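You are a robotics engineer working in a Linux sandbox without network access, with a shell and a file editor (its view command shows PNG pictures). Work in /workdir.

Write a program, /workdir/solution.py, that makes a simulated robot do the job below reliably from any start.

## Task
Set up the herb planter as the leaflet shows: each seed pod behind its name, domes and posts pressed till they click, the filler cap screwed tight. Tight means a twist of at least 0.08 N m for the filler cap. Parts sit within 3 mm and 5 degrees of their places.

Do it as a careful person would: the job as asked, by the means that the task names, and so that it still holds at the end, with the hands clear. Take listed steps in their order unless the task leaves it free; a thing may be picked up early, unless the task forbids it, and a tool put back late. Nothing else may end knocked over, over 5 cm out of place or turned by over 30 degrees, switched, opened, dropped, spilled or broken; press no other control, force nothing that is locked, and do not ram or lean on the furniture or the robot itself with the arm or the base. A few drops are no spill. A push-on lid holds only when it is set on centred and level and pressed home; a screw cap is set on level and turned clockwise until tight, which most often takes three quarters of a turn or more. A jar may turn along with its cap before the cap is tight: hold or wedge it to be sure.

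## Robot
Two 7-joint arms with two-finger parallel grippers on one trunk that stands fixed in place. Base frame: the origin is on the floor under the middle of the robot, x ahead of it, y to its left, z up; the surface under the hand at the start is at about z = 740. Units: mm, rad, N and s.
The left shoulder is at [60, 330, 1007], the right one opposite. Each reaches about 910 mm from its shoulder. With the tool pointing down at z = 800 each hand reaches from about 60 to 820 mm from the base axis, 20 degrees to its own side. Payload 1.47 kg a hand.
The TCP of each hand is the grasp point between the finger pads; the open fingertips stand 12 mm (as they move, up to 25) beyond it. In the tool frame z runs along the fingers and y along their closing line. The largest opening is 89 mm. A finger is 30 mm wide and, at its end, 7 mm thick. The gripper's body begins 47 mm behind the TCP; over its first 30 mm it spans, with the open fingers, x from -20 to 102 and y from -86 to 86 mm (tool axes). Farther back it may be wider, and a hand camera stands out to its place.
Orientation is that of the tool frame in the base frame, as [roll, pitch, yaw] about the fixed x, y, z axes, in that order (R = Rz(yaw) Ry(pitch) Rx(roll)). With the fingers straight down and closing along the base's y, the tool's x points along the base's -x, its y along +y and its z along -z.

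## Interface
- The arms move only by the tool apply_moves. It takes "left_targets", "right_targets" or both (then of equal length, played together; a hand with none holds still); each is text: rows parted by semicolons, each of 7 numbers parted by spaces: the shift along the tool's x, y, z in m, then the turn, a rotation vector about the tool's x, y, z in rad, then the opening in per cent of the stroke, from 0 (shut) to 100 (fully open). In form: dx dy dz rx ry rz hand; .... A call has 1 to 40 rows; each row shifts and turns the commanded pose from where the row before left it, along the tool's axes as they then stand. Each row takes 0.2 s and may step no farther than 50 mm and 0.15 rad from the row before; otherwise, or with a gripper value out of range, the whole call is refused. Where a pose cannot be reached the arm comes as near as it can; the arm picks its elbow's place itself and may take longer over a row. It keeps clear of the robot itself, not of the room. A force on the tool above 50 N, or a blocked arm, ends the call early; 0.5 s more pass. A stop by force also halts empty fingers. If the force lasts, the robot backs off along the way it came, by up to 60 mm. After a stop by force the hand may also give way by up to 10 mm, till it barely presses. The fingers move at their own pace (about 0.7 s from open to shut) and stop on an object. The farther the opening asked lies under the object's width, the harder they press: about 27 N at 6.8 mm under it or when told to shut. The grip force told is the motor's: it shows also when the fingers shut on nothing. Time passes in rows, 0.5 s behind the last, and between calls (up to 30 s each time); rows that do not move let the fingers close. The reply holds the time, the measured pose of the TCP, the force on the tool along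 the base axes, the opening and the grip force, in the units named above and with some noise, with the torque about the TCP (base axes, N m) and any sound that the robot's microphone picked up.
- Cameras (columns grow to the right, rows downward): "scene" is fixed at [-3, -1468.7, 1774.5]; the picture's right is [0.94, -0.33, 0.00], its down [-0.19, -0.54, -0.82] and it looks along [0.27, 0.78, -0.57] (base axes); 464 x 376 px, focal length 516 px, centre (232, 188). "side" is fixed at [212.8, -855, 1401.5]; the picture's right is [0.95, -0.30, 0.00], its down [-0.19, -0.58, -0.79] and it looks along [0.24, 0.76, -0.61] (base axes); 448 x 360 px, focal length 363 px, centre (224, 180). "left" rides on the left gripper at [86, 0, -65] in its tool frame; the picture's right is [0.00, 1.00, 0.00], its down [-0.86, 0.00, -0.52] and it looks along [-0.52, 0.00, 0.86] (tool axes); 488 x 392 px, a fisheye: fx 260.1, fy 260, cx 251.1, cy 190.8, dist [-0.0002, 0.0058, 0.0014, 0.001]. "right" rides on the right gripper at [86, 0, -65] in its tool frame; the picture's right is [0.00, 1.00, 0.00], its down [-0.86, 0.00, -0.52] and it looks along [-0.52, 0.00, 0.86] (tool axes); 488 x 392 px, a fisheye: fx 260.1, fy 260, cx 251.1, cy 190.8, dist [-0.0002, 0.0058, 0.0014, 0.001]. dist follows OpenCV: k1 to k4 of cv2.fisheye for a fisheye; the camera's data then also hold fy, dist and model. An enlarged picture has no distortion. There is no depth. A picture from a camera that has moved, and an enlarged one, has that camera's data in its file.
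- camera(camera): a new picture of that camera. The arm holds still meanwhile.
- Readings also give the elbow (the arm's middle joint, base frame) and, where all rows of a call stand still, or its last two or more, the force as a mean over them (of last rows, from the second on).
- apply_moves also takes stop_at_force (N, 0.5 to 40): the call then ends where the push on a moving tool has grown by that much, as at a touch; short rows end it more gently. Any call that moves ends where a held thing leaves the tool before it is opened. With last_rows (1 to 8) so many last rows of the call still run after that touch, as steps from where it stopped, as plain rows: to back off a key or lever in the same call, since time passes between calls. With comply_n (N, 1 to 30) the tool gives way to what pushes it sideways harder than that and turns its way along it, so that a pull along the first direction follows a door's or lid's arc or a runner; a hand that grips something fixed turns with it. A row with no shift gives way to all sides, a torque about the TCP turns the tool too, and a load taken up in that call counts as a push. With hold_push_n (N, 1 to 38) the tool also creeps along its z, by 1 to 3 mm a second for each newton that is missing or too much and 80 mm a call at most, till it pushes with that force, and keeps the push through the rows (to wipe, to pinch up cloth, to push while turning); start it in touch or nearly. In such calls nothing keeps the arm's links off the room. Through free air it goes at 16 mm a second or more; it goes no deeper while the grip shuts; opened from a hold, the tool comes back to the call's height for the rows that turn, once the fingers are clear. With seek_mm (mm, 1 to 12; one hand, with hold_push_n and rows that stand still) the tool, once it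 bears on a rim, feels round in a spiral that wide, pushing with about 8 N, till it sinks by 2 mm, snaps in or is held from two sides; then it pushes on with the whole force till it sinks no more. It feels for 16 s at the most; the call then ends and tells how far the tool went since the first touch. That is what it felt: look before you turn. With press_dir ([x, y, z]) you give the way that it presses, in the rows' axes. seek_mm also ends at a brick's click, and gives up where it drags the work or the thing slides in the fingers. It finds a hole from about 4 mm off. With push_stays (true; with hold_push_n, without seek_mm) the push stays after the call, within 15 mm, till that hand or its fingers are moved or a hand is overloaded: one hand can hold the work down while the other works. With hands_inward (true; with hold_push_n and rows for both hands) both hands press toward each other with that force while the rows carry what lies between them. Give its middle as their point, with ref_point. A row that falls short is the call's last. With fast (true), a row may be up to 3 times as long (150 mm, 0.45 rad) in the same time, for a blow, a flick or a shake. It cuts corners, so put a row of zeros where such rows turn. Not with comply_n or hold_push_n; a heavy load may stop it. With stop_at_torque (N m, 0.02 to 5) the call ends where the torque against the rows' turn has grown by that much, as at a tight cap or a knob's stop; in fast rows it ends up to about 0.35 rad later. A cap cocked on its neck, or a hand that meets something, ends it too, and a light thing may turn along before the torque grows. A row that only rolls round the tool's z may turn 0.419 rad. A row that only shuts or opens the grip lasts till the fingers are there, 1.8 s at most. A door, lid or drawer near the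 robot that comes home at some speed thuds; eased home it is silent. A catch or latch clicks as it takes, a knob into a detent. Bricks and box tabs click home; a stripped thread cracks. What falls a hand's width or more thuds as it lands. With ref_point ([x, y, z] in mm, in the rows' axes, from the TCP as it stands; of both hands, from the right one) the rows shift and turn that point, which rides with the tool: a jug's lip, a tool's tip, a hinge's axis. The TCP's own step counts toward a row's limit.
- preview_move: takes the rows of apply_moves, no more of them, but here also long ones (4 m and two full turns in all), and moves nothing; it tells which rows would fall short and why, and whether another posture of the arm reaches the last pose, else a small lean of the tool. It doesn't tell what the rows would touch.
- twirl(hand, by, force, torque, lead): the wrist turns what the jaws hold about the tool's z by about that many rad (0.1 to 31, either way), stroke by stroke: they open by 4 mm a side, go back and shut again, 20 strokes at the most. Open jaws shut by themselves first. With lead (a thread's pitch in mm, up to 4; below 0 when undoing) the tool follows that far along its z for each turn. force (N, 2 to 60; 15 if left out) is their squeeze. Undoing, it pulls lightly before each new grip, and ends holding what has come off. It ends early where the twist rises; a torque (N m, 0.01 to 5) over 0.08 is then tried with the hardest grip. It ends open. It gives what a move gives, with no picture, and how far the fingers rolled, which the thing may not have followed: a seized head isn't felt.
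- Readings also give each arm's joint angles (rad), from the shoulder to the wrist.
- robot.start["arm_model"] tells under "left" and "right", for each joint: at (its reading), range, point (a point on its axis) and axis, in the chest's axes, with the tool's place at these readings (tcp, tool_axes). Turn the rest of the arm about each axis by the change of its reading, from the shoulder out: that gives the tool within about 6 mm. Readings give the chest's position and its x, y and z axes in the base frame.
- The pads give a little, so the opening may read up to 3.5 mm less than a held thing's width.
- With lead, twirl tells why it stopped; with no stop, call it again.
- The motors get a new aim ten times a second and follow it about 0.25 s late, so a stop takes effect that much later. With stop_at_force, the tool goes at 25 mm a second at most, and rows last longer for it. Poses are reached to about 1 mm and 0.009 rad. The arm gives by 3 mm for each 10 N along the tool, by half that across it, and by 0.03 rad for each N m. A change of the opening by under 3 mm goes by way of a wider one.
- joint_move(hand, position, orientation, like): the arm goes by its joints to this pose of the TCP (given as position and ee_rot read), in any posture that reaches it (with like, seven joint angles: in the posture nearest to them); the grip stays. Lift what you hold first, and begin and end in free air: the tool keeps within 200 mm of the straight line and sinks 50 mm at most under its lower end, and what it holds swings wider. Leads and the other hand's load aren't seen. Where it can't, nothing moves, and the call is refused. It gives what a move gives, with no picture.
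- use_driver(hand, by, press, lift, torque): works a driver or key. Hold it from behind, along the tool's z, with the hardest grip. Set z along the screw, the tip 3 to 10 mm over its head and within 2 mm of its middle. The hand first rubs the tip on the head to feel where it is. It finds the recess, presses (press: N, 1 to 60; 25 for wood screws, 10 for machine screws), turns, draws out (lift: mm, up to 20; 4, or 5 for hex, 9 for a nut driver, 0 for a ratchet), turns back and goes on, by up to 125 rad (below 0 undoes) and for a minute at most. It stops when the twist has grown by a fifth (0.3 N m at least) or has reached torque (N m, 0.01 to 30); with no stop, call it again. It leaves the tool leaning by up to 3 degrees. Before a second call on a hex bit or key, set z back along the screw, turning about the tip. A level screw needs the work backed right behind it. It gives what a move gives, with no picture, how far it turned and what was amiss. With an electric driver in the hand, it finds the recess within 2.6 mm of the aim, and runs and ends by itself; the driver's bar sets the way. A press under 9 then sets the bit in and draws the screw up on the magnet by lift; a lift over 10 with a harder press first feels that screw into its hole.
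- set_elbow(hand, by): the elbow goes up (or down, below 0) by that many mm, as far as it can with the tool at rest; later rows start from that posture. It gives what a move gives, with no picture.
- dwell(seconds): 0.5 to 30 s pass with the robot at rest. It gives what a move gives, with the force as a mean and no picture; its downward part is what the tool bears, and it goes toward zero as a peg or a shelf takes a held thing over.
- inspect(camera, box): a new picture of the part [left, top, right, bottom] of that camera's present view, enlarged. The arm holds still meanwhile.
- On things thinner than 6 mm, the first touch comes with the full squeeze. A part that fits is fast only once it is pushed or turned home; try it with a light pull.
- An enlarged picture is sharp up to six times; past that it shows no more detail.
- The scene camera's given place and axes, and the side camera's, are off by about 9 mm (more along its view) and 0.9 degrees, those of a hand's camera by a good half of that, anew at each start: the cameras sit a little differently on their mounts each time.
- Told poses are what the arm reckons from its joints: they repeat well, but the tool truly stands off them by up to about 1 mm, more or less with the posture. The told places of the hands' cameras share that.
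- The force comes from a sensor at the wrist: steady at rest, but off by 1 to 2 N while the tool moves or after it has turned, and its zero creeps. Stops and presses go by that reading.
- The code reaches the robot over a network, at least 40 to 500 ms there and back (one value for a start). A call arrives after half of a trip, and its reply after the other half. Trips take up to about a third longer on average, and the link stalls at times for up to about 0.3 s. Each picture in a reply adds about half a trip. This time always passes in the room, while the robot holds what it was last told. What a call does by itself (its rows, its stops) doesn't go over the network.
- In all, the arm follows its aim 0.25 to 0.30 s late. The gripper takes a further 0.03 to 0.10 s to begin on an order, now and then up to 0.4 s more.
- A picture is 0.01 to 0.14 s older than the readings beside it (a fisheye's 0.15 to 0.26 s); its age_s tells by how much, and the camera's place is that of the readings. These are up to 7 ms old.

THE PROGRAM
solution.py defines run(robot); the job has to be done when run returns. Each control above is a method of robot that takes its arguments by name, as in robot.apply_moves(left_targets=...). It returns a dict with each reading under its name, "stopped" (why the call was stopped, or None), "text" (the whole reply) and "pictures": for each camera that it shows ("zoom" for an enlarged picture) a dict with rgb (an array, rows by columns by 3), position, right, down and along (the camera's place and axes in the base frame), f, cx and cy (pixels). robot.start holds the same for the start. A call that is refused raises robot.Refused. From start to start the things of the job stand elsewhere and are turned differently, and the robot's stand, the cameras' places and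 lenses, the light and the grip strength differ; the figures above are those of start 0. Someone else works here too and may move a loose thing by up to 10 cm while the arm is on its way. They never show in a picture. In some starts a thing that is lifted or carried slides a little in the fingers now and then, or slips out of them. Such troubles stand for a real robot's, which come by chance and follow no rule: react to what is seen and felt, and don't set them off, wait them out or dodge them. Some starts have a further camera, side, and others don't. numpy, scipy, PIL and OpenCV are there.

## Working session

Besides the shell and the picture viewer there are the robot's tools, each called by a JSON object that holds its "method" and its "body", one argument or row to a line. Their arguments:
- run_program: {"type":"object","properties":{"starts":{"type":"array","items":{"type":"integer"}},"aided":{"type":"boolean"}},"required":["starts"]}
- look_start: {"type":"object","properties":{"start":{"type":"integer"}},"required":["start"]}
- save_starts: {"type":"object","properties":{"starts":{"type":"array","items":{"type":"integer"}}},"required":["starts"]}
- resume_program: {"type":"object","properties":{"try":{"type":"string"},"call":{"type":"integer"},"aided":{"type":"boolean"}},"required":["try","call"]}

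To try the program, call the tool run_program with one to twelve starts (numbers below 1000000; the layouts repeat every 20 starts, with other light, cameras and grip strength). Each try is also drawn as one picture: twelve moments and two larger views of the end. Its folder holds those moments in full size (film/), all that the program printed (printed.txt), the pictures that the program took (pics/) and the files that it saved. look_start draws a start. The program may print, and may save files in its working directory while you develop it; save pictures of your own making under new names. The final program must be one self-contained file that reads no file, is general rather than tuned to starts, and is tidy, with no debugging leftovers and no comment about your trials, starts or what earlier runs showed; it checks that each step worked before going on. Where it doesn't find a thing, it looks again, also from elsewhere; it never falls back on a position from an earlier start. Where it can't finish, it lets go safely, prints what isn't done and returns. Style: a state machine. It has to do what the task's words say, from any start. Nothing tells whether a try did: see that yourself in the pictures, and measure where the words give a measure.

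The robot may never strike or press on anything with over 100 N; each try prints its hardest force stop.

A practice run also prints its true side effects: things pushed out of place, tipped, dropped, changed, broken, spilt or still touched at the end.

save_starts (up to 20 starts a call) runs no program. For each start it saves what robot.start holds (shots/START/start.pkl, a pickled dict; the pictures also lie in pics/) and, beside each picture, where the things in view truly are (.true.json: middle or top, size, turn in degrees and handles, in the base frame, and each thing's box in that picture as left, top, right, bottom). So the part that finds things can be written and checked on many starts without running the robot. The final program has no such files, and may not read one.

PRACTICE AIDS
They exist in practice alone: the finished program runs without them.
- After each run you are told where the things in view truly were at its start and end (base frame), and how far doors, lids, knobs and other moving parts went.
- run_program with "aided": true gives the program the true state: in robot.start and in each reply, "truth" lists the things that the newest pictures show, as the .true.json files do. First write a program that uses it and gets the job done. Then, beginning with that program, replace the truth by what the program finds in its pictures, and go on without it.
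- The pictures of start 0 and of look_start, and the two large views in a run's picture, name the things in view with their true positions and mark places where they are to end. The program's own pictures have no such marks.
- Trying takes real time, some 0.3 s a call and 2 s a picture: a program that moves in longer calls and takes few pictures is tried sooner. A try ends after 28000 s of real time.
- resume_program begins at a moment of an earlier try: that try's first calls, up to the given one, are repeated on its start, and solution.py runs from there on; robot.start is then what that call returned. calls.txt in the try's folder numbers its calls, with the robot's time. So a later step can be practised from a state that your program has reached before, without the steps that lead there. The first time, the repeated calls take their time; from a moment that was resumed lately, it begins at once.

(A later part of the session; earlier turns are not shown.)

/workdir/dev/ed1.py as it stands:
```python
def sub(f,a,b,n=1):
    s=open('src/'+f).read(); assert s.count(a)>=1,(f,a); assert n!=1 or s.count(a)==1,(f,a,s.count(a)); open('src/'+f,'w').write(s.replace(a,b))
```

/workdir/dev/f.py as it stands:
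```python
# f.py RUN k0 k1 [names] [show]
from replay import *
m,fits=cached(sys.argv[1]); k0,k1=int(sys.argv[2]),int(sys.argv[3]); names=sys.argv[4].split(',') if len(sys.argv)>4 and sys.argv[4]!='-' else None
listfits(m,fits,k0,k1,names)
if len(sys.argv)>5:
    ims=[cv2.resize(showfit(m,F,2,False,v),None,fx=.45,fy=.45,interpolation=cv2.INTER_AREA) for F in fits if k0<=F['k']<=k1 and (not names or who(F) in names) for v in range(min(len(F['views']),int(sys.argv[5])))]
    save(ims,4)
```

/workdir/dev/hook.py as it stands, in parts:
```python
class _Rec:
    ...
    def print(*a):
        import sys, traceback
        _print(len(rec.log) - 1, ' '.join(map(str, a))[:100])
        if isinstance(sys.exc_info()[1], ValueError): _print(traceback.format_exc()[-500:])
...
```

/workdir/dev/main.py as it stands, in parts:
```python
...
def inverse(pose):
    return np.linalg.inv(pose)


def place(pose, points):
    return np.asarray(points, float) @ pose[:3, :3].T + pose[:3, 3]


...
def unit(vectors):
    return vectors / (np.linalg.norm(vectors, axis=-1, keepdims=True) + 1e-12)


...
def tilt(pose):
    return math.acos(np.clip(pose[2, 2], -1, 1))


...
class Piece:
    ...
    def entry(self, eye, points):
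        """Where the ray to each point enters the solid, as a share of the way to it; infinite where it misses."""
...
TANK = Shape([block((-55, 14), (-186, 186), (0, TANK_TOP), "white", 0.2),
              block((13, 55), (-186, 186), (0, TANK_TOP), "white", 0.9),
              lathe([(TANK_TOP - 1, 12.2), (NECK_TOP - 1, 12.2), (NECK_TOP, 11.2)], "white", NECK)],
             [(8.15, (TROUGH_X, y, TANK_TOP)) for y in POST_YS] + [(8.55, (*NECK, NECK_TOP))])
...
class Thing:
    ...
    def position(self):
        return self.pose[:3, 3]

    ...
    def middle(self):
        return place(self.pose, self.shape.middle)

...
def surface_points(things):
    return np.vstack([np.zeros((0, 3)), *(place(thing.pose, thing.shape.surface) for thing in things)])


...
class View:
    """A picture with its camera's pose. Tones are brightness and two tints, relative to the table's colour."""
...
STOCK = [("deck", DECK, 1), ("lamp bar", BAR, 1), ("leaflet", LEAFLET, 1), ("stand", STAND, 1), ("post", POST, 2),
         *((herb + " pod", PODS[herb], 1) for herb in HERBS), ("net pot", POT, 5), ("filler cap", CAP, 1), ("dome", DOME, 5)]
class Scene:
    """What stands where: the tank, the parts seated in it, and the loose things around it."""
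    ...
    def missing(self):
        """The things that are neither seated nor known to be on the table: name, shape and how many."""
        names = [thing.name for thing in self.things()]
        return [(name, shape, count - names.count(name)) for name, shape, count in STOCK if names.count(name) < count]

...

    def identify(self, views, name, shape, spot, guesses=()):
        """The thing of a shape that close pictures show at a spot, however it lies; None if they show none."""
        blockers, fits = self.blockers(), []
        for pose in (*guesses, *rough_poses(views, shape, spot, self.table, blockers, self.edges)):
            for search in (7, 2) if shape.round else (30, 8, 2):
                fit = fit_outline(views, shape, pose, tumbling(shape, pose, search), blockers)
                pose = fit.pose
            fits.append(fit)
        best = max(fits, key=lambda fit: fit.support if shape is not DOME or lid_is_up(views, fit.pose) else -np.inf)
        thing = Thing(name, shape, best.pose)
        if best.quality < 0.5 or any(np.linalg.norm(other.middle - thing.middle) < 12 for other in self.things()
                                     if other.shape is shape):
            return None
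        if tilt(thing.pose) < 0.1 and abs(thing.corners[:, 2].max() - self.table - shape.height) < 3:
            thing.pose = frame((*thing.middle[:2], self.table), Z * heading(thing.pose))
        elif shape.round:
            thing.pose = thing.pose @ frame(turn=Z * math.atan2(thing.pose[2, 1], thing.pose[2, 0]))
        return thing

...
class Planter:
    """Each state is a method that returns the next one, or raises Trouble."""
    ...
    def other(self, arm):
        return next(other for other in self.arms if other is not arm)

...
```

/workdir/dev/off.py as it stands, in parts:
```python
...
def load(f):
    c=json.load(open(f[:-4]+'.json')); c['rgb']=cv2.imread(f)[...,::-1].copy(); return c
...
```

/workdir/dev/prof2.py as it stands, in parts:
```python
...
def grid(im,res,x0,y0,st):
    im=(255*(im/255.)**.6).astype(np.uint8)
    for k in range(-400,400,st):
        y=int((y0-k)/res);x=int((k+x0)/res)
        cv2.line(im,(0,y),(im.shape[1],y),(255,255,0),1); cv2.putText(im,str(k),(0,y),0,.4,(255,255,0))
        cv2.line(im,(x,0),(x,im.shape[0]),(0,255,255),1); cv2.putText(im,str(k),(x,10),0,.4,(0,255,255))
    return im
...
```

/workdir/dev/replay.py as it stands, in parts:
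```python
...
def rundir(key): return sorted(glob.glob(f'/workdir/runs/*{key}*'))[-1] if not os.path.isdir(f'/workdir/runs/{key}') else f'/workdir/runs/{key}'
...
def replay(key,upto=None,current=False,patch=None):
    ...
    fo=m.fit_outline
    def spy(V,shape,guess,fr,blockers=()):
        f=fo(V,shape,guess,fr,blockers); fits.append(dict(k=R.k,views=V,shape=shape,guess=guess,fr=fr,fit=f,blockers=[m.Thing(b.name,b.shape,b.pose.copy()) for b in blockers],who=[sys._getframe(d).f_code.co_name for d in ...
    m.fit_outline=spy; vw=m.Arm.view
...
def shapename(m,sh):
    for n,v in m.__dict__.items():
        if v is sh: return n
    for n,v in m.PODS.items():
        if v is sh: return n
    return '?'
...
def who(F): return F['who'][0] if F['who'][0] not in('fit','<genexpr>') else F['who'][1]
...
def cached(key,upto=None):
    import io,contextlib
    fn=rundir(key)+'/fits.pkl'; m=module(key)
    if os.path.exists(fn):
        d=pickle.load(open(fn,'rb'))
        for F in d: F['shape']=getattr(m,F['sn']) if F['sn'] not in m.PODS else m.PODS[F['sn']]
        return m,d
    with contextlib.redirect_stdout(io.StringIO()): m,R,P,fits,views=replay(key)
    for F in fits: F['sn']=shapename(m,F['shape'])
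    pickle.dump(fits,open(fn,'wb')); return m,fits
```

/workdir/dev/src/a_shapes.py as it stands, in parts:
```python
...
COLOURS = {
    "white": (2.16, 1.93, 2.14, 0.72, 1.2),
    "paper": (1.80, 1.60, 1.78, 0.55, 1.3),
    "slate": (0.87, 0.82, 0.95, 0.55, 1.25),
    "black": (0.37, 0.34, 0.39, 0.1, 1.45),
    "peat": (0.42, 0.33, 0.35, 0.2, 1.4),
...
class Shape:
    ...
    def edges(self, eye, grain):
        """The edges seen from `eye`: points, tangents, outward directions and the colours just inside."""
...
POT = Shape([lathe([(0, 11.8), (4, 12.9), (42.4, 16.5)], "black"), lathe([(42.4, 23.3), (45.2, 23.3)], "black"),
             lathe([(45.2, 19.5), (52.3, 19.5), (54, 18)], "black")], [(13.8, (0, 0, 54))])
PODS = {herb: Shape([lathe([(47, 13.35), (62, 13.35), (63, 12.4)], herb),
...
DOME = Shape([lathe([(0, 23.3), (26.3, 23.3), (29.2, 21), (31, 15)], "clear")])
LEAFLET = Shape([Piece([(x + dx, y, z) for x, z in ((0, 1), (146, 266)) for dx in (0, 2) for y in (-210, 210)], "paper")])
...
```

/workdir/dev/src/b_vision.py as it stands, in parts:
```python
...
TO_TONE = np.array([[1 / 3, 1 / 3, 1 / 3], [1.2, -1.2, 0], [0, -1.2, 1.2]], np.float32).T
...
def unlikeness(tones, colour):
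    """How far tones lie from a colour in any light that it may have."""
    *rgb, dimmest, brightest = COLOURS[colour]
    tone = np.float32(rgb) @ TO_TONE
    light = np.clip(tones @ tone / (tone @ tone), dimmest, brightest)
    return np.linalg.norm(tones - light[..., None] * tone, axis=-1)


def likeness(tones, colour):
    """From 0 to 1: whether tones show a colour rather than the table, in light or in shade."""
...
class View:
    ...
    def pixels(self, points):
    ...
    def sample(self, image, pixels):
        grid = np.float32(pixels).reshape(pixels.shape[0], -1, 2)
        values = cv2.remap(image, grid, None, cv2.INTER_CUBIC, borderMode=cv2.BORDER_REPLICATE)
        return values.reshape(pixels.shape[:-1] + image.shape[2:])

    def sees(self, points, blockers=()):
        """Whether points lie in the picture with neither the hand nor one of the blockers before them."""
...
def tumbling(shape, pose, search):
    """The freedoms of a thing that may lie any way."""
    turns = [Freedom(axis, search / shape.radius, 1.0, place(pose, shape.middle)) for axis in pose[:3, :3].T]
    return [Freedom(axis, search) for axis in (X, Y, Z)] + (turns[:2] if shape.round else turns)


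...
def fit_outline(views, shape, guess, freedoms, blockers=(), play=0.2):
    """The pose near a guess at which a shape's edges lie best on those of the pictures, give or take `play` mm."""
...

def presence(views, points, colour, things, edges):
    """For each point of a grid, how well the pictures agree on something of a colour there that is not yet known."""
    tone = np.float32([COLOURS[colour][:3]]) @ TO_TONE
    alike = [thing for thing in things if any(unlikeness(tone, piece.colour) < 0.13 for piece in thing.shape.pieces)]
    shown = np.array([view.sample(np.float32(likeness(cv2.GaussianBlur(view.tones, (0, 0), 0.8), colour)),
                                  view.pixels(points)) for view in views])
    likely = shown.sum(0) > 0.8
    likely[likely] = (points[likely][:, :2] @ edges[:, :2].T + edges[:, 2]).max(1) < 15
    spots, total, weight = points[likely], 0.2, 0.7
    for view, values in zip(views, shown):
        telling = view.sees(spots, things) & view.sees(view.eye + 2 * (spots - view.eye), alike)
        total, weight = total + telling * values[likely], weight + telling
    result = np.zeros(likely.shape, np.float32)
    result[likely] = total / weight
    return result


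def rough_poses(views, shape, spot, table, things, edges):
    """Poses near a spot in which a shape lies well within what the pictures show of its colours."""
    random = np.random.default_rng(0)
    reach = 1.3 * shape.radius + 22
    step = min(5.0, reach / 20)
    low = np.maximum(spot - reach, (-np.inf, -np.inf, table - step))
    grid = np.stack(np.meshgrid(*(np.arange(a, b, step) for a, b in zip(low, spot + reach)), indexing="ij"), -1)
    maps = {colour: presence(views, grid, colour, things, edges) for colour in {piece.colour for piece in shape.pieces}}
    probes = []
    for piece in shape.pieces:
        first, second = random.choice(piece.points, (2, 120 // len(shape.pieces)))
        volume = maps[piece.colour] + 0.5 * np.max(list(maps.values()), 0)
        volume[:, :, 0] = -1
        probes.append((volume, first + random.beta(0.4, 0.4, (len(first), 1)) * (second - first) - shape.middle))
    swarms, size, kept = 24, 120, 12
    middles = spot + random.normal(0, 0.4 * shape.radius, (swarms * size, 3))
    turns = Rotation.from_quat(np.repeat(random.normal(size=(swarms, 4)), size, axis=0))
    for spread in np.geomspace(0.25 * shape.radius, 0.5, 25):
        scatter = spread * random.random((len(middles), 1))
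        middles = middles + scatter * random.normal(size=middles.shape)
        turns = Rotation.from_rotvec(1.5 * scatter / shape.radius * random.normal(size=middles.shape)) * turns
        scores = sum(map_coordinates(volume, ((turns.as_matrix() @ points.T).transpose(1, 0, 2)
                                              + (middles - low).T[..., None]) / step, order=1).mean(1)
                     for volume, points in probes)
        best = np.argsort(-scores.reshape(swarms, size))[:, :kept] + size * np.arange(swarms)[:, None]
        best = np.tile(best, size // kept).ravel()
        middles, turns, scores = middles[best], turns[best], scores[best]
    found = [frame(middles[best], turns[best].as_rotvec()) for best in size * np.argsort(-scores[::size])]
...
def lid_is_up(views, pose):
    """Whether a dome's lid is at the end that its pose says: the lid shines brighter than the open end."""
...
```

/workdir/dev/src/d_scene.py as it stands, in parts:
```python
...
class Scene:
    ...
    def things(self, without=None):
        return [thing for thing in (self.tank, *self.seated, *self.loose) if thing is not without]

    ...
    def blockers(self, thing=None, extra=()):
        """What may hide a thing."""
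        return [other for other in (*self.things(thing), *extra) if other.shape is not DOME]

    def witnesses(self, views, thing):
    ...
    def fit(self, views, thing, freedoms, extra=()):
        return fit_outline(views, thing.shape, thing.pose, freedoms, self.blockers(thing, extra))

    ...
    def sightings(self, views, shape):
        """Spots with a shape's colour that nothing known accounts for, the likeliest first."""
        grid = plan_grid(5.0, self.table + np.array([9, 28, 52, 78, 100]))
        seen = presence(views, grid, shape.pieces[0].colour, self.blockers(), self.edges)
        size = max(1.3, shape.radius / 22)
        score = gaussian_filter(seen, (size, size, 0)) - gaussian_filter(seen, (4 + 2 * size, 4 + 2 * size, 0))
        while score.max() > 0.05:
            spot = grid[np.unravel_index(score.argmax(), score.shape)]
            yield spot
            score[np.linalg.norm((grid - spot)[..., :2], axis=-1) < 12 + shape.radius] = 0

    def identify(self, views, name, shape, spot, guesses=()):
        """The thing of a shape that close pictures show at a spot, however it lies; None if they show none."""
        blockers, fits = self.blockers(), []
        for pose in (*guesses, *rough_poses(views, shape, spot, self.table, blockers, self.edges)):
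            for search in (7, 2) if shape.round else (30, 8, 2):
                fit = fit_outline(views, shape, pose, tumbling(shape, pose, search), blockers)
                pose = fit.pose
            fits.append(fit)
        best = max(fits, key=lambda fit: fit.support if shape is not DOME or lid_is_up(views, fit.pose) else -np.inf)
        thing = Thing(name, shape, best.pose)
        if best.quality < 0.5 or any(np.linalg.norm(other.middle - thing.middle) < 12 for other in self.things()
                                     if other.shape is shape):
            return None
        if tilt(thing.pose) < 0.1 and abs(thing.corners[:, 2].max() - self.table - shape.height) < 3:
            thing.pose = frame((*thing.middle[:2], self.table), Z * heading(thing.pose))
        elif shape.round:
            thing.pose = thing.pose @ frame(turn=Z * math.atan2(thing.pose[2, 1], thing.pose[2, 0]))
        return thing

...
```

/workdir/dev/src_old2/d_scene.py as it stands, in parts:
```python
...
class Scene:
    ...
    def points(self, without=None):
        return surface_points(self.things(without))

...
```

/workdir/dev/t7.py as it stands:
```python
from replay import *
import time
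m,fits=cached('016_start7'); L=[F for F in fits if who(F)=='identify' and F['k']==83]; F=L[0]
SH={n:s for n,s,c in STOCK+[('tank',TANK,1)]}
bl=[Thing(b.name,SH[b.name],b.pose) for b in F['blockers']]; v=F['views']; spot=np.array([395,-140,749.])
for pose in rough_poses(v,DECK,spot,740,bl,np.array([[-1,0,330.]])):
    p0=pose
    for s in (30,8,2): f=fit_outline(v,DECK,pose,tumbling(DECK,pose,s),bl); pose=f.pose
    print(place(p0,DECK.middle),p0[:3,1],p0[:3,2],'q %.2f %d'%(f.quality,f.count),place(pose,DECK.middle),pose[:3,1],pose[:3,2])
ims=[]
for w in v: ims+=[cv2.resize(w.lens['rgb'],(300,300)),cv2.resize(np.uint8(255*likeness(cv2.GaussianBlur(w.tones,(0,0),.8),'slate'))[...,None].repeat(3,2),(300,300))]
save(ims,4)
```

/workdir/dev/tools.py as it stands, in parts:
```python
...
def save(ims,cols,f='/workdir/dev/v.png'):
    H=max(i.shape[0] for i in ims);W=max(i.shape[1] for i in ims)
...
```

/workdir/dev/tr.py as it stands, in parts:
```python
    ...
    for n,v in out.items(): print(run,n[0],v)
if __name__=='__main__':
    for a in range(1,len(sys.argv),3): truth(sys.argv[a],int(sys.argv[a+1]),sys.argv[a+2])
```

```bash
cd /workdir/dev && sed -i 's/def spy(V,shape,guess,fr,blockers=()):/def spy(V,shape,guess,fr,blockers=(),**kw):/; s/f=fo(V,shape,guess,fr,blockers);/f=fo(V,shape,guess,fr,blockers,**kw);/' replay.py && cat > ds.py <<'E'
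# ds.py RUN... : snapshots of every hunt, and fits.pkl
from replay import *
import io,contextlib
def pv(v): return (v.lens,v.tool,v.pose.copy(),v.width,np.float16(v.tones))
def snap(key):
    H=[]
    def patch(m,R,P):
        hunt=m.Planter.hunt; ident=m.Scene.identify
        def truth():
            out={}
            for j in range(max(R.k-18,0),R.k+1):
                r=R.log[j][2]
                if isinstance(r,dict):
                    for t in r.get('truth',[]): out[(t['name'],tuple(round(c/6) for c in t['centre']))]=t
            return list(out.values())
        def state(sc): return dict(tank=sc.tank.pose.copy(),edges=sc.edges,seated=[(t.name,t.pose.copy()) for t in sc.seated],loose=[(t.name,t.pose.copy()) for t in sc.loose])
        def hunt_(self):
            miss=[(n,c) for n,s,c in self.scene.missing()]
            if miss: H.append(dict(run=key,k=R.k,miss=miss,views=[pv(v) for v in self.views],truth=truth(),close=[],**state(self.scene)))
            return hunt(self)
        hunt_.__name__='hunt'
        def ident_(self,views,name,shape,spot,guesses=()):
            st=state(self); th=ident(self,views,name,shape,spot,guesses)
            if H: H[-1]['close'].append(dict(k=R.k,name=name,spot=spot,views=[pv(v) for v in views],found=th and th.pose.copy(),**st))
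            return th
        m.Planter.hunt=hunt_; m.Scene.identify=ident_
    with contextlib.redirect_stdout(io.StringIO()): m,R,P,fits,views=replay(key,patch=patch)
    for F in fits: F['sn']=shapename(m,F['shape'])
    pickle.dump([F for F in fits if who(F)!='identify'],open(rundir(key)+'/fits.pkl','wb')); pickle.dump(H,open(rundir(key)+'/hunts.pkl','wb')); print(key,R.k,len(H))
SHN={n:s for n,s,c in STOCK}; SHN.update({'spare '+n:s for n,s,c in STOCK})
def scene(h):
    sc=Scene.__new__(Scene); sc.tank=Thing('tank',TANK,h['tank']); sc.table=h['tank'][2,3]; sc.edges=h['edges']
    sc.seated=[Thing(n,SHN[n],p) for n,p in h['seated']]; sc.loose=[Thing(n,SHN[n],p) for n,p in h['loose']]
    vs=[]
    for lens,tool,pose,w,tones in h['views']: v=View(lens,tool,inverse(tool)@pose,w); v.tones=np.float32(tones); vs.append(v)
    return sc,vs
def hunts(pat):
    for f in sorted(glob.glob(f'/workdir/runs/{pat}/hunts.pkl')): yield from pickle.load(open(f,'rb'))
if __name__=='__main__':
    for k in sys.argv[1:]: snap(k)
E
(python ds.py 017_start20 017_start22 017_start24 017_start25 > a.log 2>&1 &  python ds.py 017_start21 017_start23 017_start26 017_start27 > b.log 2>&1; wait) ; cat a.log b.log; df -h /workdir | tail -1
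```

```text
Still running in the background as job /tmp/bash_jobs.1000/affa09f544e9 (pid 5496).
```

```bash
cd /workdir/dev && cat a.log b.log; ps aux | grep ds.py | head -3 | cut -c1-150; echo $OMP_NUM_THREADS $OPENBLAS_NUM_THREADS; free -g | head -2
```

```text
017_start20 268 3
017_start22 547 9
017_start24 332 4
017_start25 387 6
017_start21 394 8
017_start23 264 4
017_start26 490 6
017_start27 452 7
agent     5670  0.0  0.0   4320  2668 ?        S    14:15   0:00 grep ds.py

               total        used        free      shared  buff/cache   available
Mem:               3           0           3           0           0           3
```

```bash
cd /workdir/dev && python f.py 017_start22 444 458 - 1 | cut -c1-120; cat > t9.py <<'E'
from ds import *
TN={'net pot':'net pot','dome':'grow dome','deck':'planting deck','lamp bar':'lamp bar','filler cap':'cap'}
for h in hunts('017*'):
    known=[place(p,SHN[n].middle) for n,p in h['seated']+h['loose']]
    lost=[(t['name'][:12],t['centre'],t['tilt']) for t in h['truth'] if 'tank' not in t['name'] and min(np.linalg.norm(k-t['centre']) for k in known)>12]
    print(h['run'][-2:],h['k'],h['miss'],lost,[(c['name'][:4],c['spot'].astype(int).tolist(),'ok' if c['found'] is not None else '-') for c in h['close']])
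E
python t9.py | sed 's/\.0//g; s/np.float64//g' | cut -c1-260
```

```text
k 444 measure_load DOME q 0.98 n 218 d [-0.  -0.8  0.8] r [14.  0.  0.]
k 444 measure_load DOME q 0.97 n 218 d [-0.  -0.8  0.6] r [52.  1.  0.]
k 445 follow POT q 0.43 n 210 d [ 0.1 -0.3  0. ] r [0. 0. 0.]
k 452 locate_tank TANK q 0.93 n 345 d [-1.9 -0.  -1.2] r [0. 0. 4.]
k 452 locate_tank TANK q 0.91 n 356 d [-1.7  5.5 -1.2] r [ 0.  0. 29.]
k 452 locate_tank TANK q 0.23 n 321 d [ 4.6  7.8 -0. ] r [ 0.  0. 22.]
k 456 measure_load DOME q 0.97 n 212 d [ 0.  -0.1  0.1] r [11.  0. -0.]
k 456 measure_load DOME q 0.96 n 213 d [-0.  -0.  -0.2] r [38.  1. -0.]
k 457 follow POT q 0.36 n 213 d [2.1 0.3 0. ] r [0. 0. 0.]
20 61 [('filler cap', 1)] [] [('fill', [495, -200, 818], 'ok')]
20 171 [('dome', 1)] [('grow dome', [388, -207, 755], 0)] [('dome', [425, -380, 768], '-'), ('dome', [390, -205, 768], 'ok')]
20 234 [('dome', 1)] [] [('dome', [390, -205, 768], '-'), ('dome', [425, -390, 768], 'ok')]
21 80 [('net pot', 1)] [('net pot', [492, 131, 837], 0)] [('net ', [330, 50, 839], '-'), ('net ', [480, 130, 839], 'ok')]
21 145 [('net pot', 1)] [('net pot', [431, 397, 758], 77)] [('net ', [425, 395, 748], 'ok')]
21 201 [('sage pod', 1)] [('sage seed po', [559, -171, 752], 85)] [('sage', [535, -165, 748], 'ok')]
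21 250 [('sage pod', 1)] [('sage seed po', [559, -171, 752], 85)] [('sage', [535, -165, 748], 'ok')]
21 289 [('sage pod', 1)] [('sage seed po', [183, -176, 31], 180)] []
21 308 [('sage pod', 1)] [('sage seed po', [183, -176, 31], 180)] []
21 329 [('sage pod', 1)] [('sage seed po', [183, -176, 31], 180)] [('sage', [955, -215, 791], '-'), ('sage', [920, -170, 839], '-')]
21 366 [('sage pod', 1)] [('sage seed po', [183, -176, 31], 180)] [('sage', [955, 250, 791], '-'), ('sage', [955, 155, 767], '-'), ('sage', [910, 190, 839], 'ok')]
22 28 [('leaflet', 1)] [] []
22 60 [('leaflet', 1), ('filler cap', 1)] [] [('fill', [570, -510, 749], 'ok')]
22 99 [('filler cap', 1)] [] [('fill', [490, -520, 749], 'ok')]
22 137 [('filler cap', 1)] [] [('fill', [415, -550, 749], 'ok')]
22 176 [('filler cap', 1)] [] [('fill', [520, -495, 749], 'ok')]
22 216 [('filler cap', 1)] [] [('fill', [385, -545, 749], 'ok')]
22 324 [('dome', 1)] [] [('dome', [425, -280, 768], '-'), ('dome', [425, -465, 768], '-'), ('dome', [535, -295, 768], '-')]
22 398 [('dome', 2)] [('grow dome', [505, -93, 825], 0)] [('dome', [425, -280, 768], '-'), ('dome', [535, -295, 768], '-'), ('dome', [495, -95, 818], 'ok'), ('dome', [515, 95, 840], '-')]
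22 493 [('dome', 2)] [('grow dome', [390, -10, 755], 0)] [('dome', [390, -10, 768], 'ok'), ('dome', [425, -280, 768], '-'), ('dome', [540, -295, 768], '-'), ('dome', [515, 95, 840], '-')]
23 84 [('net pot', 1)] [('net pot', [680, 338, 767], 0)] [('net ', [680, 335, 792], 'ok')]
23 141 [('net pot', 1)] [('net pot', [514, 111, 767], 0)] [('net ', [515, 105, 792], 'ok')]
23 198 [('mint pod', 1)] [] [('mint', [535, -180, 840], 'ok')]
23 238 [('thyme pod', 1)] [('thyme seed p', [597, -208, 832], 0)] [('thym', [600, -210, 840], 'ok')]
24 62 [('filler cap', 1)] [] [('fill', [545, -275, 817], 'ok')]
24 139 [('net pot', 1)] [('net pot', [395, 177, 767], 0)] [('net ', [390, 180, 767], 'ok')]
24 209 [('dome', 1)] [('grow dome', [456, -385, 755], 0)] [('dome', [380, -535, 767], '-'), ('dome', [530, -430, 767], '-'), ('dome', [385, -375, 767], '-')]
24 280 [('dome', 2)] [('grow dome', [456, -385, 755], 0), ('grow dome', [382, -536, 755], 0)] [('dome', [380, -540, 767], 'ok'), ('dome', [385, -375, 767], '-'), ('dome', [515, -355, 767], '-'), ('dome', [490, -175, 839], '-')]
25 30 [('leaflet', 1)] [] []
25 159 [('post', 1)] [] [('post', [580, 80, 818], '-'), ('post', [585, -215, 818], '-'), ('post', [590, -35, 818], 'ok')]
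25 216 [('post', 1)] [] [('post', [580, 85, 818], '-'), ('post', [585, -215, 818], '-'), ('post', [590, -110, 818], 'ok')]
25 267 [('post', 1)] [] [('post', [580, 80, 818], '-'), ('post', [580, -220, 818], '-'), ('post', [590, -35, 818], '-')]
25 316 [('post', 1)] [] [('post', [580, 80, 818], 'ok')]
25 349 [('post', 1)] [] [('post', [580, 80, 818], '-'), ('post', [585, -215, 818], '-'), ('post', [590, -110, 818], 'ok')]
26 201 [('post', 1)] [] [('post', [790, 165, 768], '-'), ('post', [425, 125, 818], '-'), ('post', [830, -200, 749], '-')]
26 265 [('post', 1)] [] [('post', [765, 175, 792], '-'), ('post', [420, 125, 818], '-'), ('post', [465, -160, 818], 'ok')]
26 321 [('post', 1)] [] [('post', [790, 170, 768], '-'), ('post', [420, 125, 818], '-'), ('post', [460, -165, 818], '-')]
26 367 [('post', 1)] [] [('post', [765, 175, 792], '-'), ('post', [425, 130, 818], '-'), ('post', [465, -160, 818], '-')]
26 414 [('post', 1)] [] [('post', [805, 160, 749], '-'), ('post', [425, 120, 818], '-'), ('post', [290, -565, 818], '-')]
26 460 [('post', 1)] [] [('post', [805, 160, 749], '-'), ('post', [420, 125, 818], '-'), ('post', [460, -165, 818], '-')]
27 60 [('filler cap', 1)] [] [('fill', [575, -395, 749], 'ok')]
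27 99 [('filler cap', 1)] [] [('fill', [500, -415, 749], 'ok')]
27 137 [('filler cap', 1)] [] [('fill', [575, -445, 749], 'ok')]
27 176 [('filler cap', 1)] [] [('fill', [510, -415, 749], 'ok')]
27 213 [('filler cap', 1)] [] [('fill', [555, -475, 749], 'ok')]
27 324 [('dome', 1)] [('grow dome', [381, -268, 755], 0)] [('dome', [425, -465, 768], '-'), ('dome', [510, -325, 768], '-'), ('dome', [525, -245, 768], '-')]
27 397 [('dome', 2)] [('grow dome', [381, -268, 755], 0), ('grow dome', [90, -60, 155], 180)] [('dome', [525, -250, 768], '-'), ('dome', [425, -465, 768], '-'), ('dome', [380, -270, 768], 'ok'), ('dome', [505, 125, 840], '-')]
```

View /workdir/dev/v.png

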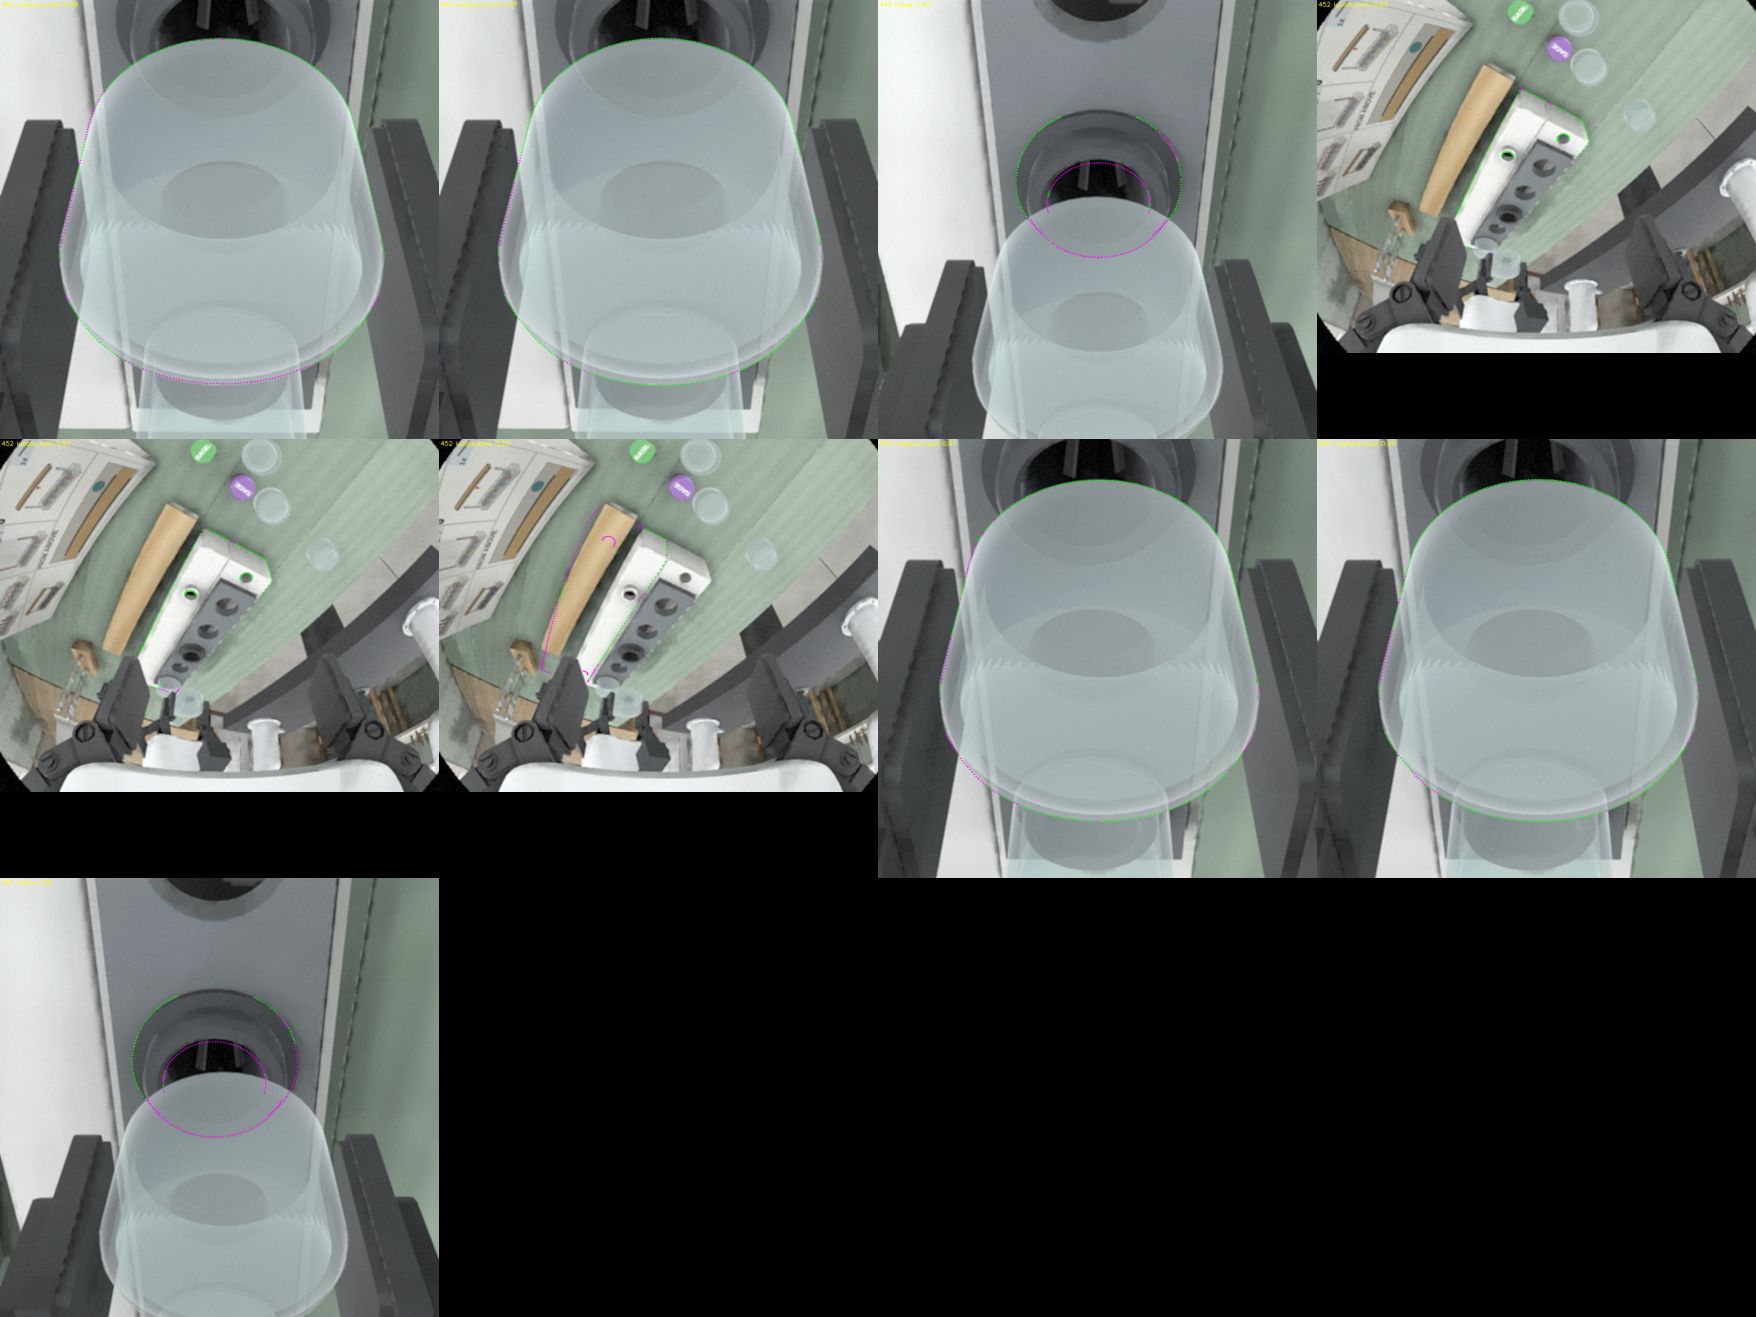

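```bash
cd /workdir/dev && cat > e.py <<'E'
from ed1 import sub
sub('a_shapes.py','''(54, 18)], "black")], [(13.8, (0, 0, 54))])''','''(54, 18)], "black")])''')
sub('d_scene.py','''        return [other for other in (*self.things(thing), *extra) if other.shape is not DOME]
''','''        return [*(other for other in self.things(thing) if other.shape is not DOME), *extra]
''')
s=open('src/b_vision.py').read()
a=s.index('def presence('); b=s.index('def rough_poses(')
s=s[:a]+'''def presence(views, points, colour, things, edges):
    """For each point of a grid, how well the pictures agree on something of a colour there that is not yet known.

    What is seen against a known thing counts little, and nothing if that thing may look the same.
    """
    tone = np.float32([COLOURS[colour][:3]]) @ TO_TONE
    alike = [thing for thing in things
             if thing.shape is LEAFLET or any(unlikeness(tone, piece.colour) < 0.13 for piece in thing.shape.pieces)]
    shown = np.array([view.sample(np.float32(likeness(cv2.GaussianBlur(view.tones, (0, 0), 0.8), colour)),
                                  view.pixels(points)) for view in views])
    likely = shown.sum(0) > 0.8
    likely[likely] = (points[likely][:, :2] @ edges[:, :2].T + edges[:, 2]).max(1) < 15
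    spots, total, weight = points[likely], 0.2, 1.0
    for view, values in zip(views, shown):
        beyond = view.eye + 2 * (spots - view.eye)
        telling = view.sees(spots, [thing for thing in things if thing.shape is not DOME]) * view.sees(beyond, alike)
        if colour in ("metal", "slate"):
            telling = telling * np.where(view.sees(beyond, things), 1.0, 0.15)
        total, weight = total + telling * values[likely], weight + telling
    result = np.zeros(likely.shape, np.float32)
    result[likely] = total / weight
    return result


'''+s[b:]
open('src/b_vision.py','w').write(s)
sub('d_scene.py','shape.pieces[0].colour, self.blockers(), self.edges)','shape.pieces[0].colour, self.things(), self.edges)')
sub('d_scene.py','''        size = max(1.3, shape.radius / 22)
        score = gaussian_filter(seen, (size, size, 0)) - gaussian_filter(seen, (4 + 2 * size, 4 + 2 * size, 0))
''','''        size = 1.3 if shape.round else 4.0
        score = gaussian_filter(seen, (size, size, 0)) - gaussian_filter(seen, (4 + 2 * size, 4 + 2 * size, 0))
''')
sub('d_scene.py','self.table, blockers, self.edges)):','self.table, self.things(), self.edges)):')
E
python e.py; cat > t10.py <<'E'
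from ds import *
import time
seen=set()
for h in hunts(sys.argv[1]):
    sc,vs=scene(h)
    known=[place(p,SHN[n].middle) for n,p in h['seated']+h['loose']]
    lost=[(t['name'][:12],np.int32(t['centre']).tolist()) for t in h['truth'] if 'tank' not in t['name'] and min(np.linalg.norm(k-t['centre']) for k in known)>12]
    for n,c in h['miss']:
        if n in('leaflet','stand') or (len(sys.argv)>2 and sys.argv[2] not in n): continue
        if (h['run'],n,str(lost)) in seen and n!='post': continue
        seen.add((h['run'],n,str(lost)))
        sp=list(itertools.islice(sc.sightings(vs,SHN[n]),4))
        print(h['run'][-2:],h['k'],n,c,[l[1] for l in lost],'|',*[tuple(s.astype(int).tolist()) for s in sp])
E
python t10.py '017*' | cut -c1-200
```

```text
20 61 filler cap 1 [] | (495, -200, 818) (460, -175, 749) (510, -165, 840) (745, -195, 792)
20 171 dome 1 [[388, -207, 755]] | (390, -205, 768) (530, -175, 818) (520, -100, 818) (490, 115, 818)
20 234 dome 1 [] | (420, -390, 768) (530, -180, 818) (520, -100, 818) (490, 115, 818)
21 80 net pot 1 [[492, 131, 837]] | (330, 50, 839) (480, 125, 839) (325, 245, 839) (605, 130, 748)
21 145 net pot 1 [[431, 397, 758]] | (435, 405, 748) (330, 50, 839) (600, 160, 748) (325, 245, 839)
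21 201 sage pod 1 [[559, -171, 752]] | (535, -170, 748) (515, -125, 839)
21 289 sage pod 1 [[183, -176, 31]] |
22 60 filler cap 1 [] | (570, -510, 749) (595, -480, 840) (750, -230, 792) (595, -425, 840)
22 324 dome 1 [] | (605, -345, 749) (570, -190, 818) (570, -100, 818) (570, -50, 818)
22 398 dome 2 [[505, -93, 825]] | (495, -95, 818) (605, -345, 749) (570, -185, 818) (575, -40, 818)
22 493 dome 2 [[390, -10, 755]] | (385, -10, 768) (600, -345, 768) (570, -190, 818) (570, -80, 818)
23 84 net pot 1 [[680, 338, 767]] | (680, 335, 792) (380, -90, 840) (945, 160, 840) (940, 85, 840)
23 141 net pot 1 [[514, 111, 767]] | (515, 110, 792) (380, -90, 840) (940, 80, 840) (535, 20, 840)
23 198 mint pod 1 [] | (540, -185, 840) (680, 340, 792) (510, -270, 749) (595, 50, 792)
23 238 thyme pod 1 [[597, -208, 832]] | (595, -210, 840) (665, 175, 792) (640, -235, 768) (600, 490, 792)
24 62 filler cap 1 [] | (545, -275, 817) (550, -585, 839) (755, -220, 791) (560, -225, 839)
24 139 net pot 1 [[395, 177, 767]] | (390, 180, 767) (330, -95, 839) (330, 135, 817) (610, -30, 748)
24 209 dome 1 [[456, -385, 755]] | (450, -390, 767) (540, -190, 817) (540, -265, 817) (830, -280, 791)
24 280 dome 2 [[456, -385, 755], [382, -536, 755]] | (380, -545, 767) (450, -390, 767) (545, -185, 817) (540, -265, 817)
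25 159 post 1 [] | (765, 410, 749) (645, 485, 749) (380, -215, 840) (375, 100, 792)
25 216 post 1 [] | (760, 410, 749) (650, 485, 749) (895, 180, 792) (380, -115, 840)
25 267 post 1 [] | (765, 410, 749) (645, 485, 749) (380, -215, 840) (380, 95, 818)
25 316 post 1 [] | (765, 410, 749) (645, 485, 749) (380, -125, 840) (380, 95, 840)
25 349 post 1 [] | (765, 410, 749) (650, 485, 749) (380, -130, 840) (380, 55, 840)
26 201 post 1 [] | (555, 15, 749) (275, -555, 768) (550, 155, 749) (280, -255, 840)
26 265 post 1 [] | (555, 10, 749) (550, 140, 749) (275, -555, 768) (280, -255, 840)
26 321 post 1 [] | (555, 10, 749) (555, 115, 749) (280, -330, 768) (705, 190, 792)
26 367 post 1 [] | (555, 10, 749) (275, -555, 768) (550, 120, 749) (280, -255, 840)
26 414 post 1 [] | (555, 10, 749) (555, 150, 749) (280, -605, 768) (280, -450, 768)
26 460 post 1 [] | (555, 10, 749) (555, 145, 749) (280, -615, 792) (280, -295, 792)
27 60 filler cap 1 [] | (575, -395, 749) (545, -310, 840) (610, -380, 840) (740, -180, 792)
27 324 dome 1 [[381, -268, 755]] | (375, -270, 768) (545, -165, 818) (545, -80, 818) (555, 60, 818)
27 397 dome 2 [[381, -268, 755], [90, -60, 155]] | (375, -270, 768) (545, -160, 818) (545, -75, 818) (550, 0, 818)
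```

```bash
cd /workdir/dev && cat > e.py <<'E'
from ed1 import sub
sub('d_scene.py','''            yield spot
            score[''','''            score_near = np.maximum(score - 0.3 * score.max(), 0) * (np.abs(grid[..., 2] - spot[2]) < 1)
            for _ in range(4):
                weight = score_near * (np.linalg.norm(grid - spot, axis=-1) < shape.radius)
                spot = np.tensordot(weight, grid, 3) / weight.sum()
            yield spot
            score[''')
sub('d_scene.py','''    def identify(self''','''    def can_lie(self, thing):
        """Whether a thing rests on something without being sunk into it, as only an upright part may be."""
        points = surface_points([thing])
        gaps = points[:, 2] - self.table
        if gaps.min() < -4:
            return False
        for other in self.things():
            local = place(inverse(other.pose), points)
            for piece in other.shape.pieces:
                gaps = np.minimum(gaps, (local @ piece.planes[:, :3].T + piece.planes[:, 3]).max(1))
        return gaps.min() < 6 and (tilt(thing.pose) < 0.5 or np.mean(gaps < -2.5) < 0.12)

    def identify(self''')
sub('d_scene.py','''            fits.append(fit)
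        best = max(fits, key=lambda fit: fit.support if shape is not DOME or lid_is_up(views, fit.pose) else -np.inf)
        thing = Thing(name, shape, best.pose)
        if best.quality < 0.5 or any(np.linalg.norm(other.middle - thing.middle) < 12 for other in self.things()
                                     if other.shape is shape):
            return None
''','''            thing = Thing(name, shape, pose)
            if (fit.quality > 0.5 and self.can_lie(thing) and (shape is not DOME or lid_is_up(views, pose))
                    and all(np.linalg.norm(other.middle - thing.middle) > 12 for other in self.things() if other.shape is shape)):
                found.append((fit.support, thing))
        if not found:
            return None
        thing = max(found, key=lambda entry: entry[0])[1]
''')
sub('d_scene.py','blockers, fits = self.blockers(), []','blockers, found = self.blockers(), []')
sub('b_vision.py','''        probes.append((volume, first + random.beta(0.4, 0.4, (len(first), 1)) * (second - first) - shape.middle))
''','''        probes.append((volume, first + random.beta(0.4, 0.4, (len(first), 1)) * (second - first) - shape.middle))
    halo = random.choice(shape.surface, 60) - shape.middle
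    halo += 14 * unit((halo / (shape.high - shape.low)) ** 3)
    probes.append((-0.5 * len(shape.pieces) * np.max(list(maps.values()), 0), halo))
''')
E
python e.py; cat > t11.py <<'E'
from ds import *
import time
for h in hunts(sys.argv[1]):
    for c in h['close']:
        if c['found'] is None and len(sys.argv)<4: continue
        if len(sys.argv)>2 and sys.argv[2] not in c['name']: continue
        sc,vs=scene(c); shape=SHN[c['name']]; t=time.time(); th=sc.identify(vs,c['name'],shape,c['spot']); f=c['found']
        q=th and fit_outline(vs,shape,th.pose,tumbling(shape,th.pose,0),sc.blockers()).quality
        print(h['run'][-2:],c['k'],c['name'],'old',f is not None and (place(f,shape.middle).round(),round(tilt(f),2)),'new',th and (th.middle.round(),round(tilt(th.pose),2),round(q,2)),'%.0fs'%(time.time()-t),flush=True)
E
export OMP_NUM_THREADS=1 OPENBLAS_NUM_THREADS=1; (python t11.py '017_start2[0-3]' > a.log 2>&1 & python t11.py '017_start2[4-6]' > b.log 2>&1; sed -i 's/740,bl,np/740,bl+[],np/' t7.py; python t7.py | head -5 | cut -c1-170; wait); cat a.log b.log | sed 's/array//g; s/np.float64//g'
```

```text
[ 470.37 -129.85  860.32] [-0.97  0.23  0.  ] [0. 0. 1.] q 0.09 1065 [ 455.01 -154.47  839.72] [-0.95  0.27 -0.14] [-0.13  0.06  0.99]
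[ 470.37 -129.85  860.32] [-0.97  0.23  0.  ] [ 0.  0. -1.] q 0.10 624 [ 460.38 -159.75  846.55] [-0.97  0.25 -0.04] [ 0.01 -0.09 -1.  ]
[ 470.37 -129.85  860.32] [-0.64  0.29 -0.71] [-0.73  0.04  0.68] q 0.28 722 [ 502.53 -142.    850.93] [-0.5   0.17 -0.85] [-0.86  0.04  0.52]
[ 470.37 -129.85  860.32] [-0.64  0.29 -0.71] [ 0.73 -0.04 -0.68] q 0.29 488 [ 455.8 -151.1  865.2] [-0.63  0.27 -0.73] [ 0.76 -0.01 -0.65]
[ 451.51 -104.82  855.51] [-0.39  0.65 -0.65] [-0.26  0.6   0.75] q 0.11 941 [ 455.7  -101.45  848.15] [-0.42  0.67 -0.61] [-0.14  0.61  0.78]
20 70 filler cap old (([ 497., -204.,  808.]), 0.01) new (([ 497., -204.,  808.]), 0.01, (0.93)) 15s
20 188 dome old (([ 388., -207.,  756.]), 0.0) new (([ 388., -207.,  756.]), 0.0, (0.94)) 14s
20 251 dome old (([ 425., -389.,  756.]), 0.0) new (([ 425., -389.,  756.]), 0.0, (0.78)) 13s
21 97 net pot old (([492., 132., 837.]), 0.0) new (([492., 132., 837.]), 0.01, (0.86)) 9s
21 154 net pot old (([431., 397., 758.]), 1.32) new (([431., 397., 758.]), 1.32, (0.94)) 8s
21 210 sage pod old (([ 559., -172.,  753.]), 1.49) new (([ 559., -172.,  753.]), 1.49, (0.87)) 6s
21 259 sage pod old (([ 559., -172.,  753.]), 1.48) new (([ 559., -172.,  753.]), 1.48, (0.83)) 5s
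21 390 sage pod old (([872., 195., 845.]), 2.29) new None 2s
22 69 filler cap old (([ 574., -513.,  749.]), 3.13) new (([ 574., -513.,  749.]), 3.13, (0.73)) 13s
22 109 filler cap old (([ 490., -519.,  749.]), 3.14) new (([ 490., -519.,  749.]), 3.14, (0.62)) 12s
22 146 filler cap old (([ 410., -551.,  749.]), 3.14) new (([ 410., -551.,  749.]), 3.14, (0.78)) 15s
22 186 filler cap old (([ 520., -500.,  749.]), 3.14) new (([ 520., -500.,  749.]), 3.14, (0.72)) 17s
22 225 filler cap old (([ 379., -550.,  749.]), 3.14) new (([ 379., -550.,  749.]), 3.14, (0.71)) 14s
22 423 dome old (([505., -94., 825.]), 0.06) new (([505., -94., 825.]), 0.01, (0.73)) 11s
22 501 dome old (([389., -11., 756.]), 0.0) new (([389., -11., 756.]), 0.0, (0.68)) 10s
23 93 net pot old (([680., 338., 767.]), 0.0) new (([680., 338., 767.]), 0.0, (0.77)) 5s
23 151 net pot old (([514., 111., 767.]), 0.0) new (([514., 111., 767.]), 0.0, (0.89)) 4s
23 208 mint pod old (([ 536., -180.,  803.]), 0.06) new (([ 535., -180.,  803.]), 0.05, (0.88)) 6s
23 248 thyme pod old (([ 597., -209.,  832.]), 0.0) new (([ 597., -209.,  832.]), 0.0, (0.87)) 7s
24 72 filler cap old (([ 545., -280.,  807.]), 0.02) new (([ 545., -280.,  807.]), 0.02, (0.85)) 14s
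24 147 net pot old (([395., 177., 767.]), 0.0) new (([395., 177., 767.]), 0.0, (0.97)) 8s
24 290 dome old (([ 380., -536.,  755.]), 0.0) new (([ 381., -537.,  755.]), 0.0, (0.64)) 13s
25 188 post old (([565.,  -3., 801.]), 1.57) new None 9s
25 243 post old (([ 578., -105.,  800.]), 1.58) new None 8s
25 324 post old (([552.,  26., 800.]), 1.53) new None 6s
25 376 post old (([ 578., -125.,  799.]), 1.58) new None 7s
26 292 post old (([ 444., -123.,  800.]), 1.54) new None 7s
```

```bash
cd /workdir/dev && cat > e.py <<'E'
from ed1 import sub
sub('b_vision.py','''    middles = spot + random.normal(0, 0.4 * shape.radius, (swarms * size, 3))
    turns = Rotation.from_quat(np.repeat(random.normal(size=(swarms, 4)), size, axis=0))
    for spread in np.geomspace(0.25 * shape.radius, 0.5, 25):
        scatter = spread * random.random((len(middles), 1))
''','''    middles = spot + random.normal(0, shape.radius * np.array([0.35, 0.35, 0.1]), (swarms * size, 3))
    turns = Rotation.from_quat(random.normal(size=(20 * len(middles), 4)))
    heights = np.abs(turns.as_matrix()[:, 2]) @ (shape.high - shape.low)
    turns = turns[np.sort(np.argsort(heights ** 3 * random.random(len(heights)))[:len(middles)])]
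    for spread in (0, *np.geomspace(0.25 * shape.radius, 0.5, 25)):
        scatter = spread * random.random((len(middles), 1)) * (np.arange(len(middles))[:, None] % size >= kept)
''')
E
python e.py; python t7.py | head -8 | cut -c1-170
```

```text
[390.48 -64.33 830.95] [0.09 1.   0.  ] [0. 0. 1.] q 0.19 1054 [426.88 -78.87 794.09] [ 0.06  1.   -0.01] [-0.14  0.02  0.99]
[390.48 -64.33 830.95] [0.09 1.   0.  ] [ 0. -0. -1.] q 0.32 563 [429.98 -85.02 794.21] [ 0.05  1.   -0.01] [-0.02 -0.01 -1.  ]
[390.48 -64.33 830.95] [ 0.04  0.84 -0.54] [0.11 0.53 0.84] q 0.17 1062 [406.41 -76.43 811.71] [-0.09  0.81 -0.58] [0.04 0.58 0.81]
[390.48 -64.33 830.95] [ 0.04  0.84 -0.54] [-0.11 -0.53 -0.84] q 0.19 668 [403.13 -74.34 794.56] [-0.02  0.95 -0.32] [-0.27 -0.32 -0.91]
[ 456.81 -131.04  752.57] [-0.4   0.92 -0.02] [-0.04  0.01  1.  ] q 0.15 805 [ 465.41 -131.05  754.64] [-0.49  0.87 -0.04] [-0.12 -0.02  0.99]
[ 456.81 -131.04  752.57] [-0.4   0.92 -0.02] [ 0.04 -0.01 -1.  ] q 0.14 496 [ 466.43 -130.16  756.53] [-0.49  0.87 -0.01] [-0.18 -0.12 -0.98]
[492.75 -65.74 750.9 ] [-0.65  0.76  0.01] [-0.04 -0.01 -1.  ] q 0.14 228 [507.45 -47.5  756.45] [-0.51  0.86 -0.06] [-0.04 -0.09 -1.  ]
[492.75 -65.74 750.9 ] [-0.65  0.76  0.01] [0.04 0.01 1.  ] q 0.10 369 [518.12 -73.71 743.13] [-0.6   0.79 -0.06] [-0.11 -0.    0.99]
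```

```bash
cd /workdir/dev && cat >> t7.py <<'E'
g=np.stack(np.meshgrid(np.arange(200,640,5.),np.arange(-360,160,5.),[745.,752.,770.,800.,830.,860.],indexing='ij'),-1)
p=presence(v,g,'slate',bl,np.array([[-1,0,330.]]))
save([cv2.resize(np.uint8(255*p[::-1,::-1,k])[...,None].repeat(3,2),None,fx=3,fy=3,interpolation=cv2.INTER_NEAREST) for k in range(6)],3)
print([ (b.name,b.position.round()) for b in bl if b.name in('tank','deck')])
E
python t7.py | tail -1
```

```text
[('tank', array([520.,  -5., 741.]))]
```

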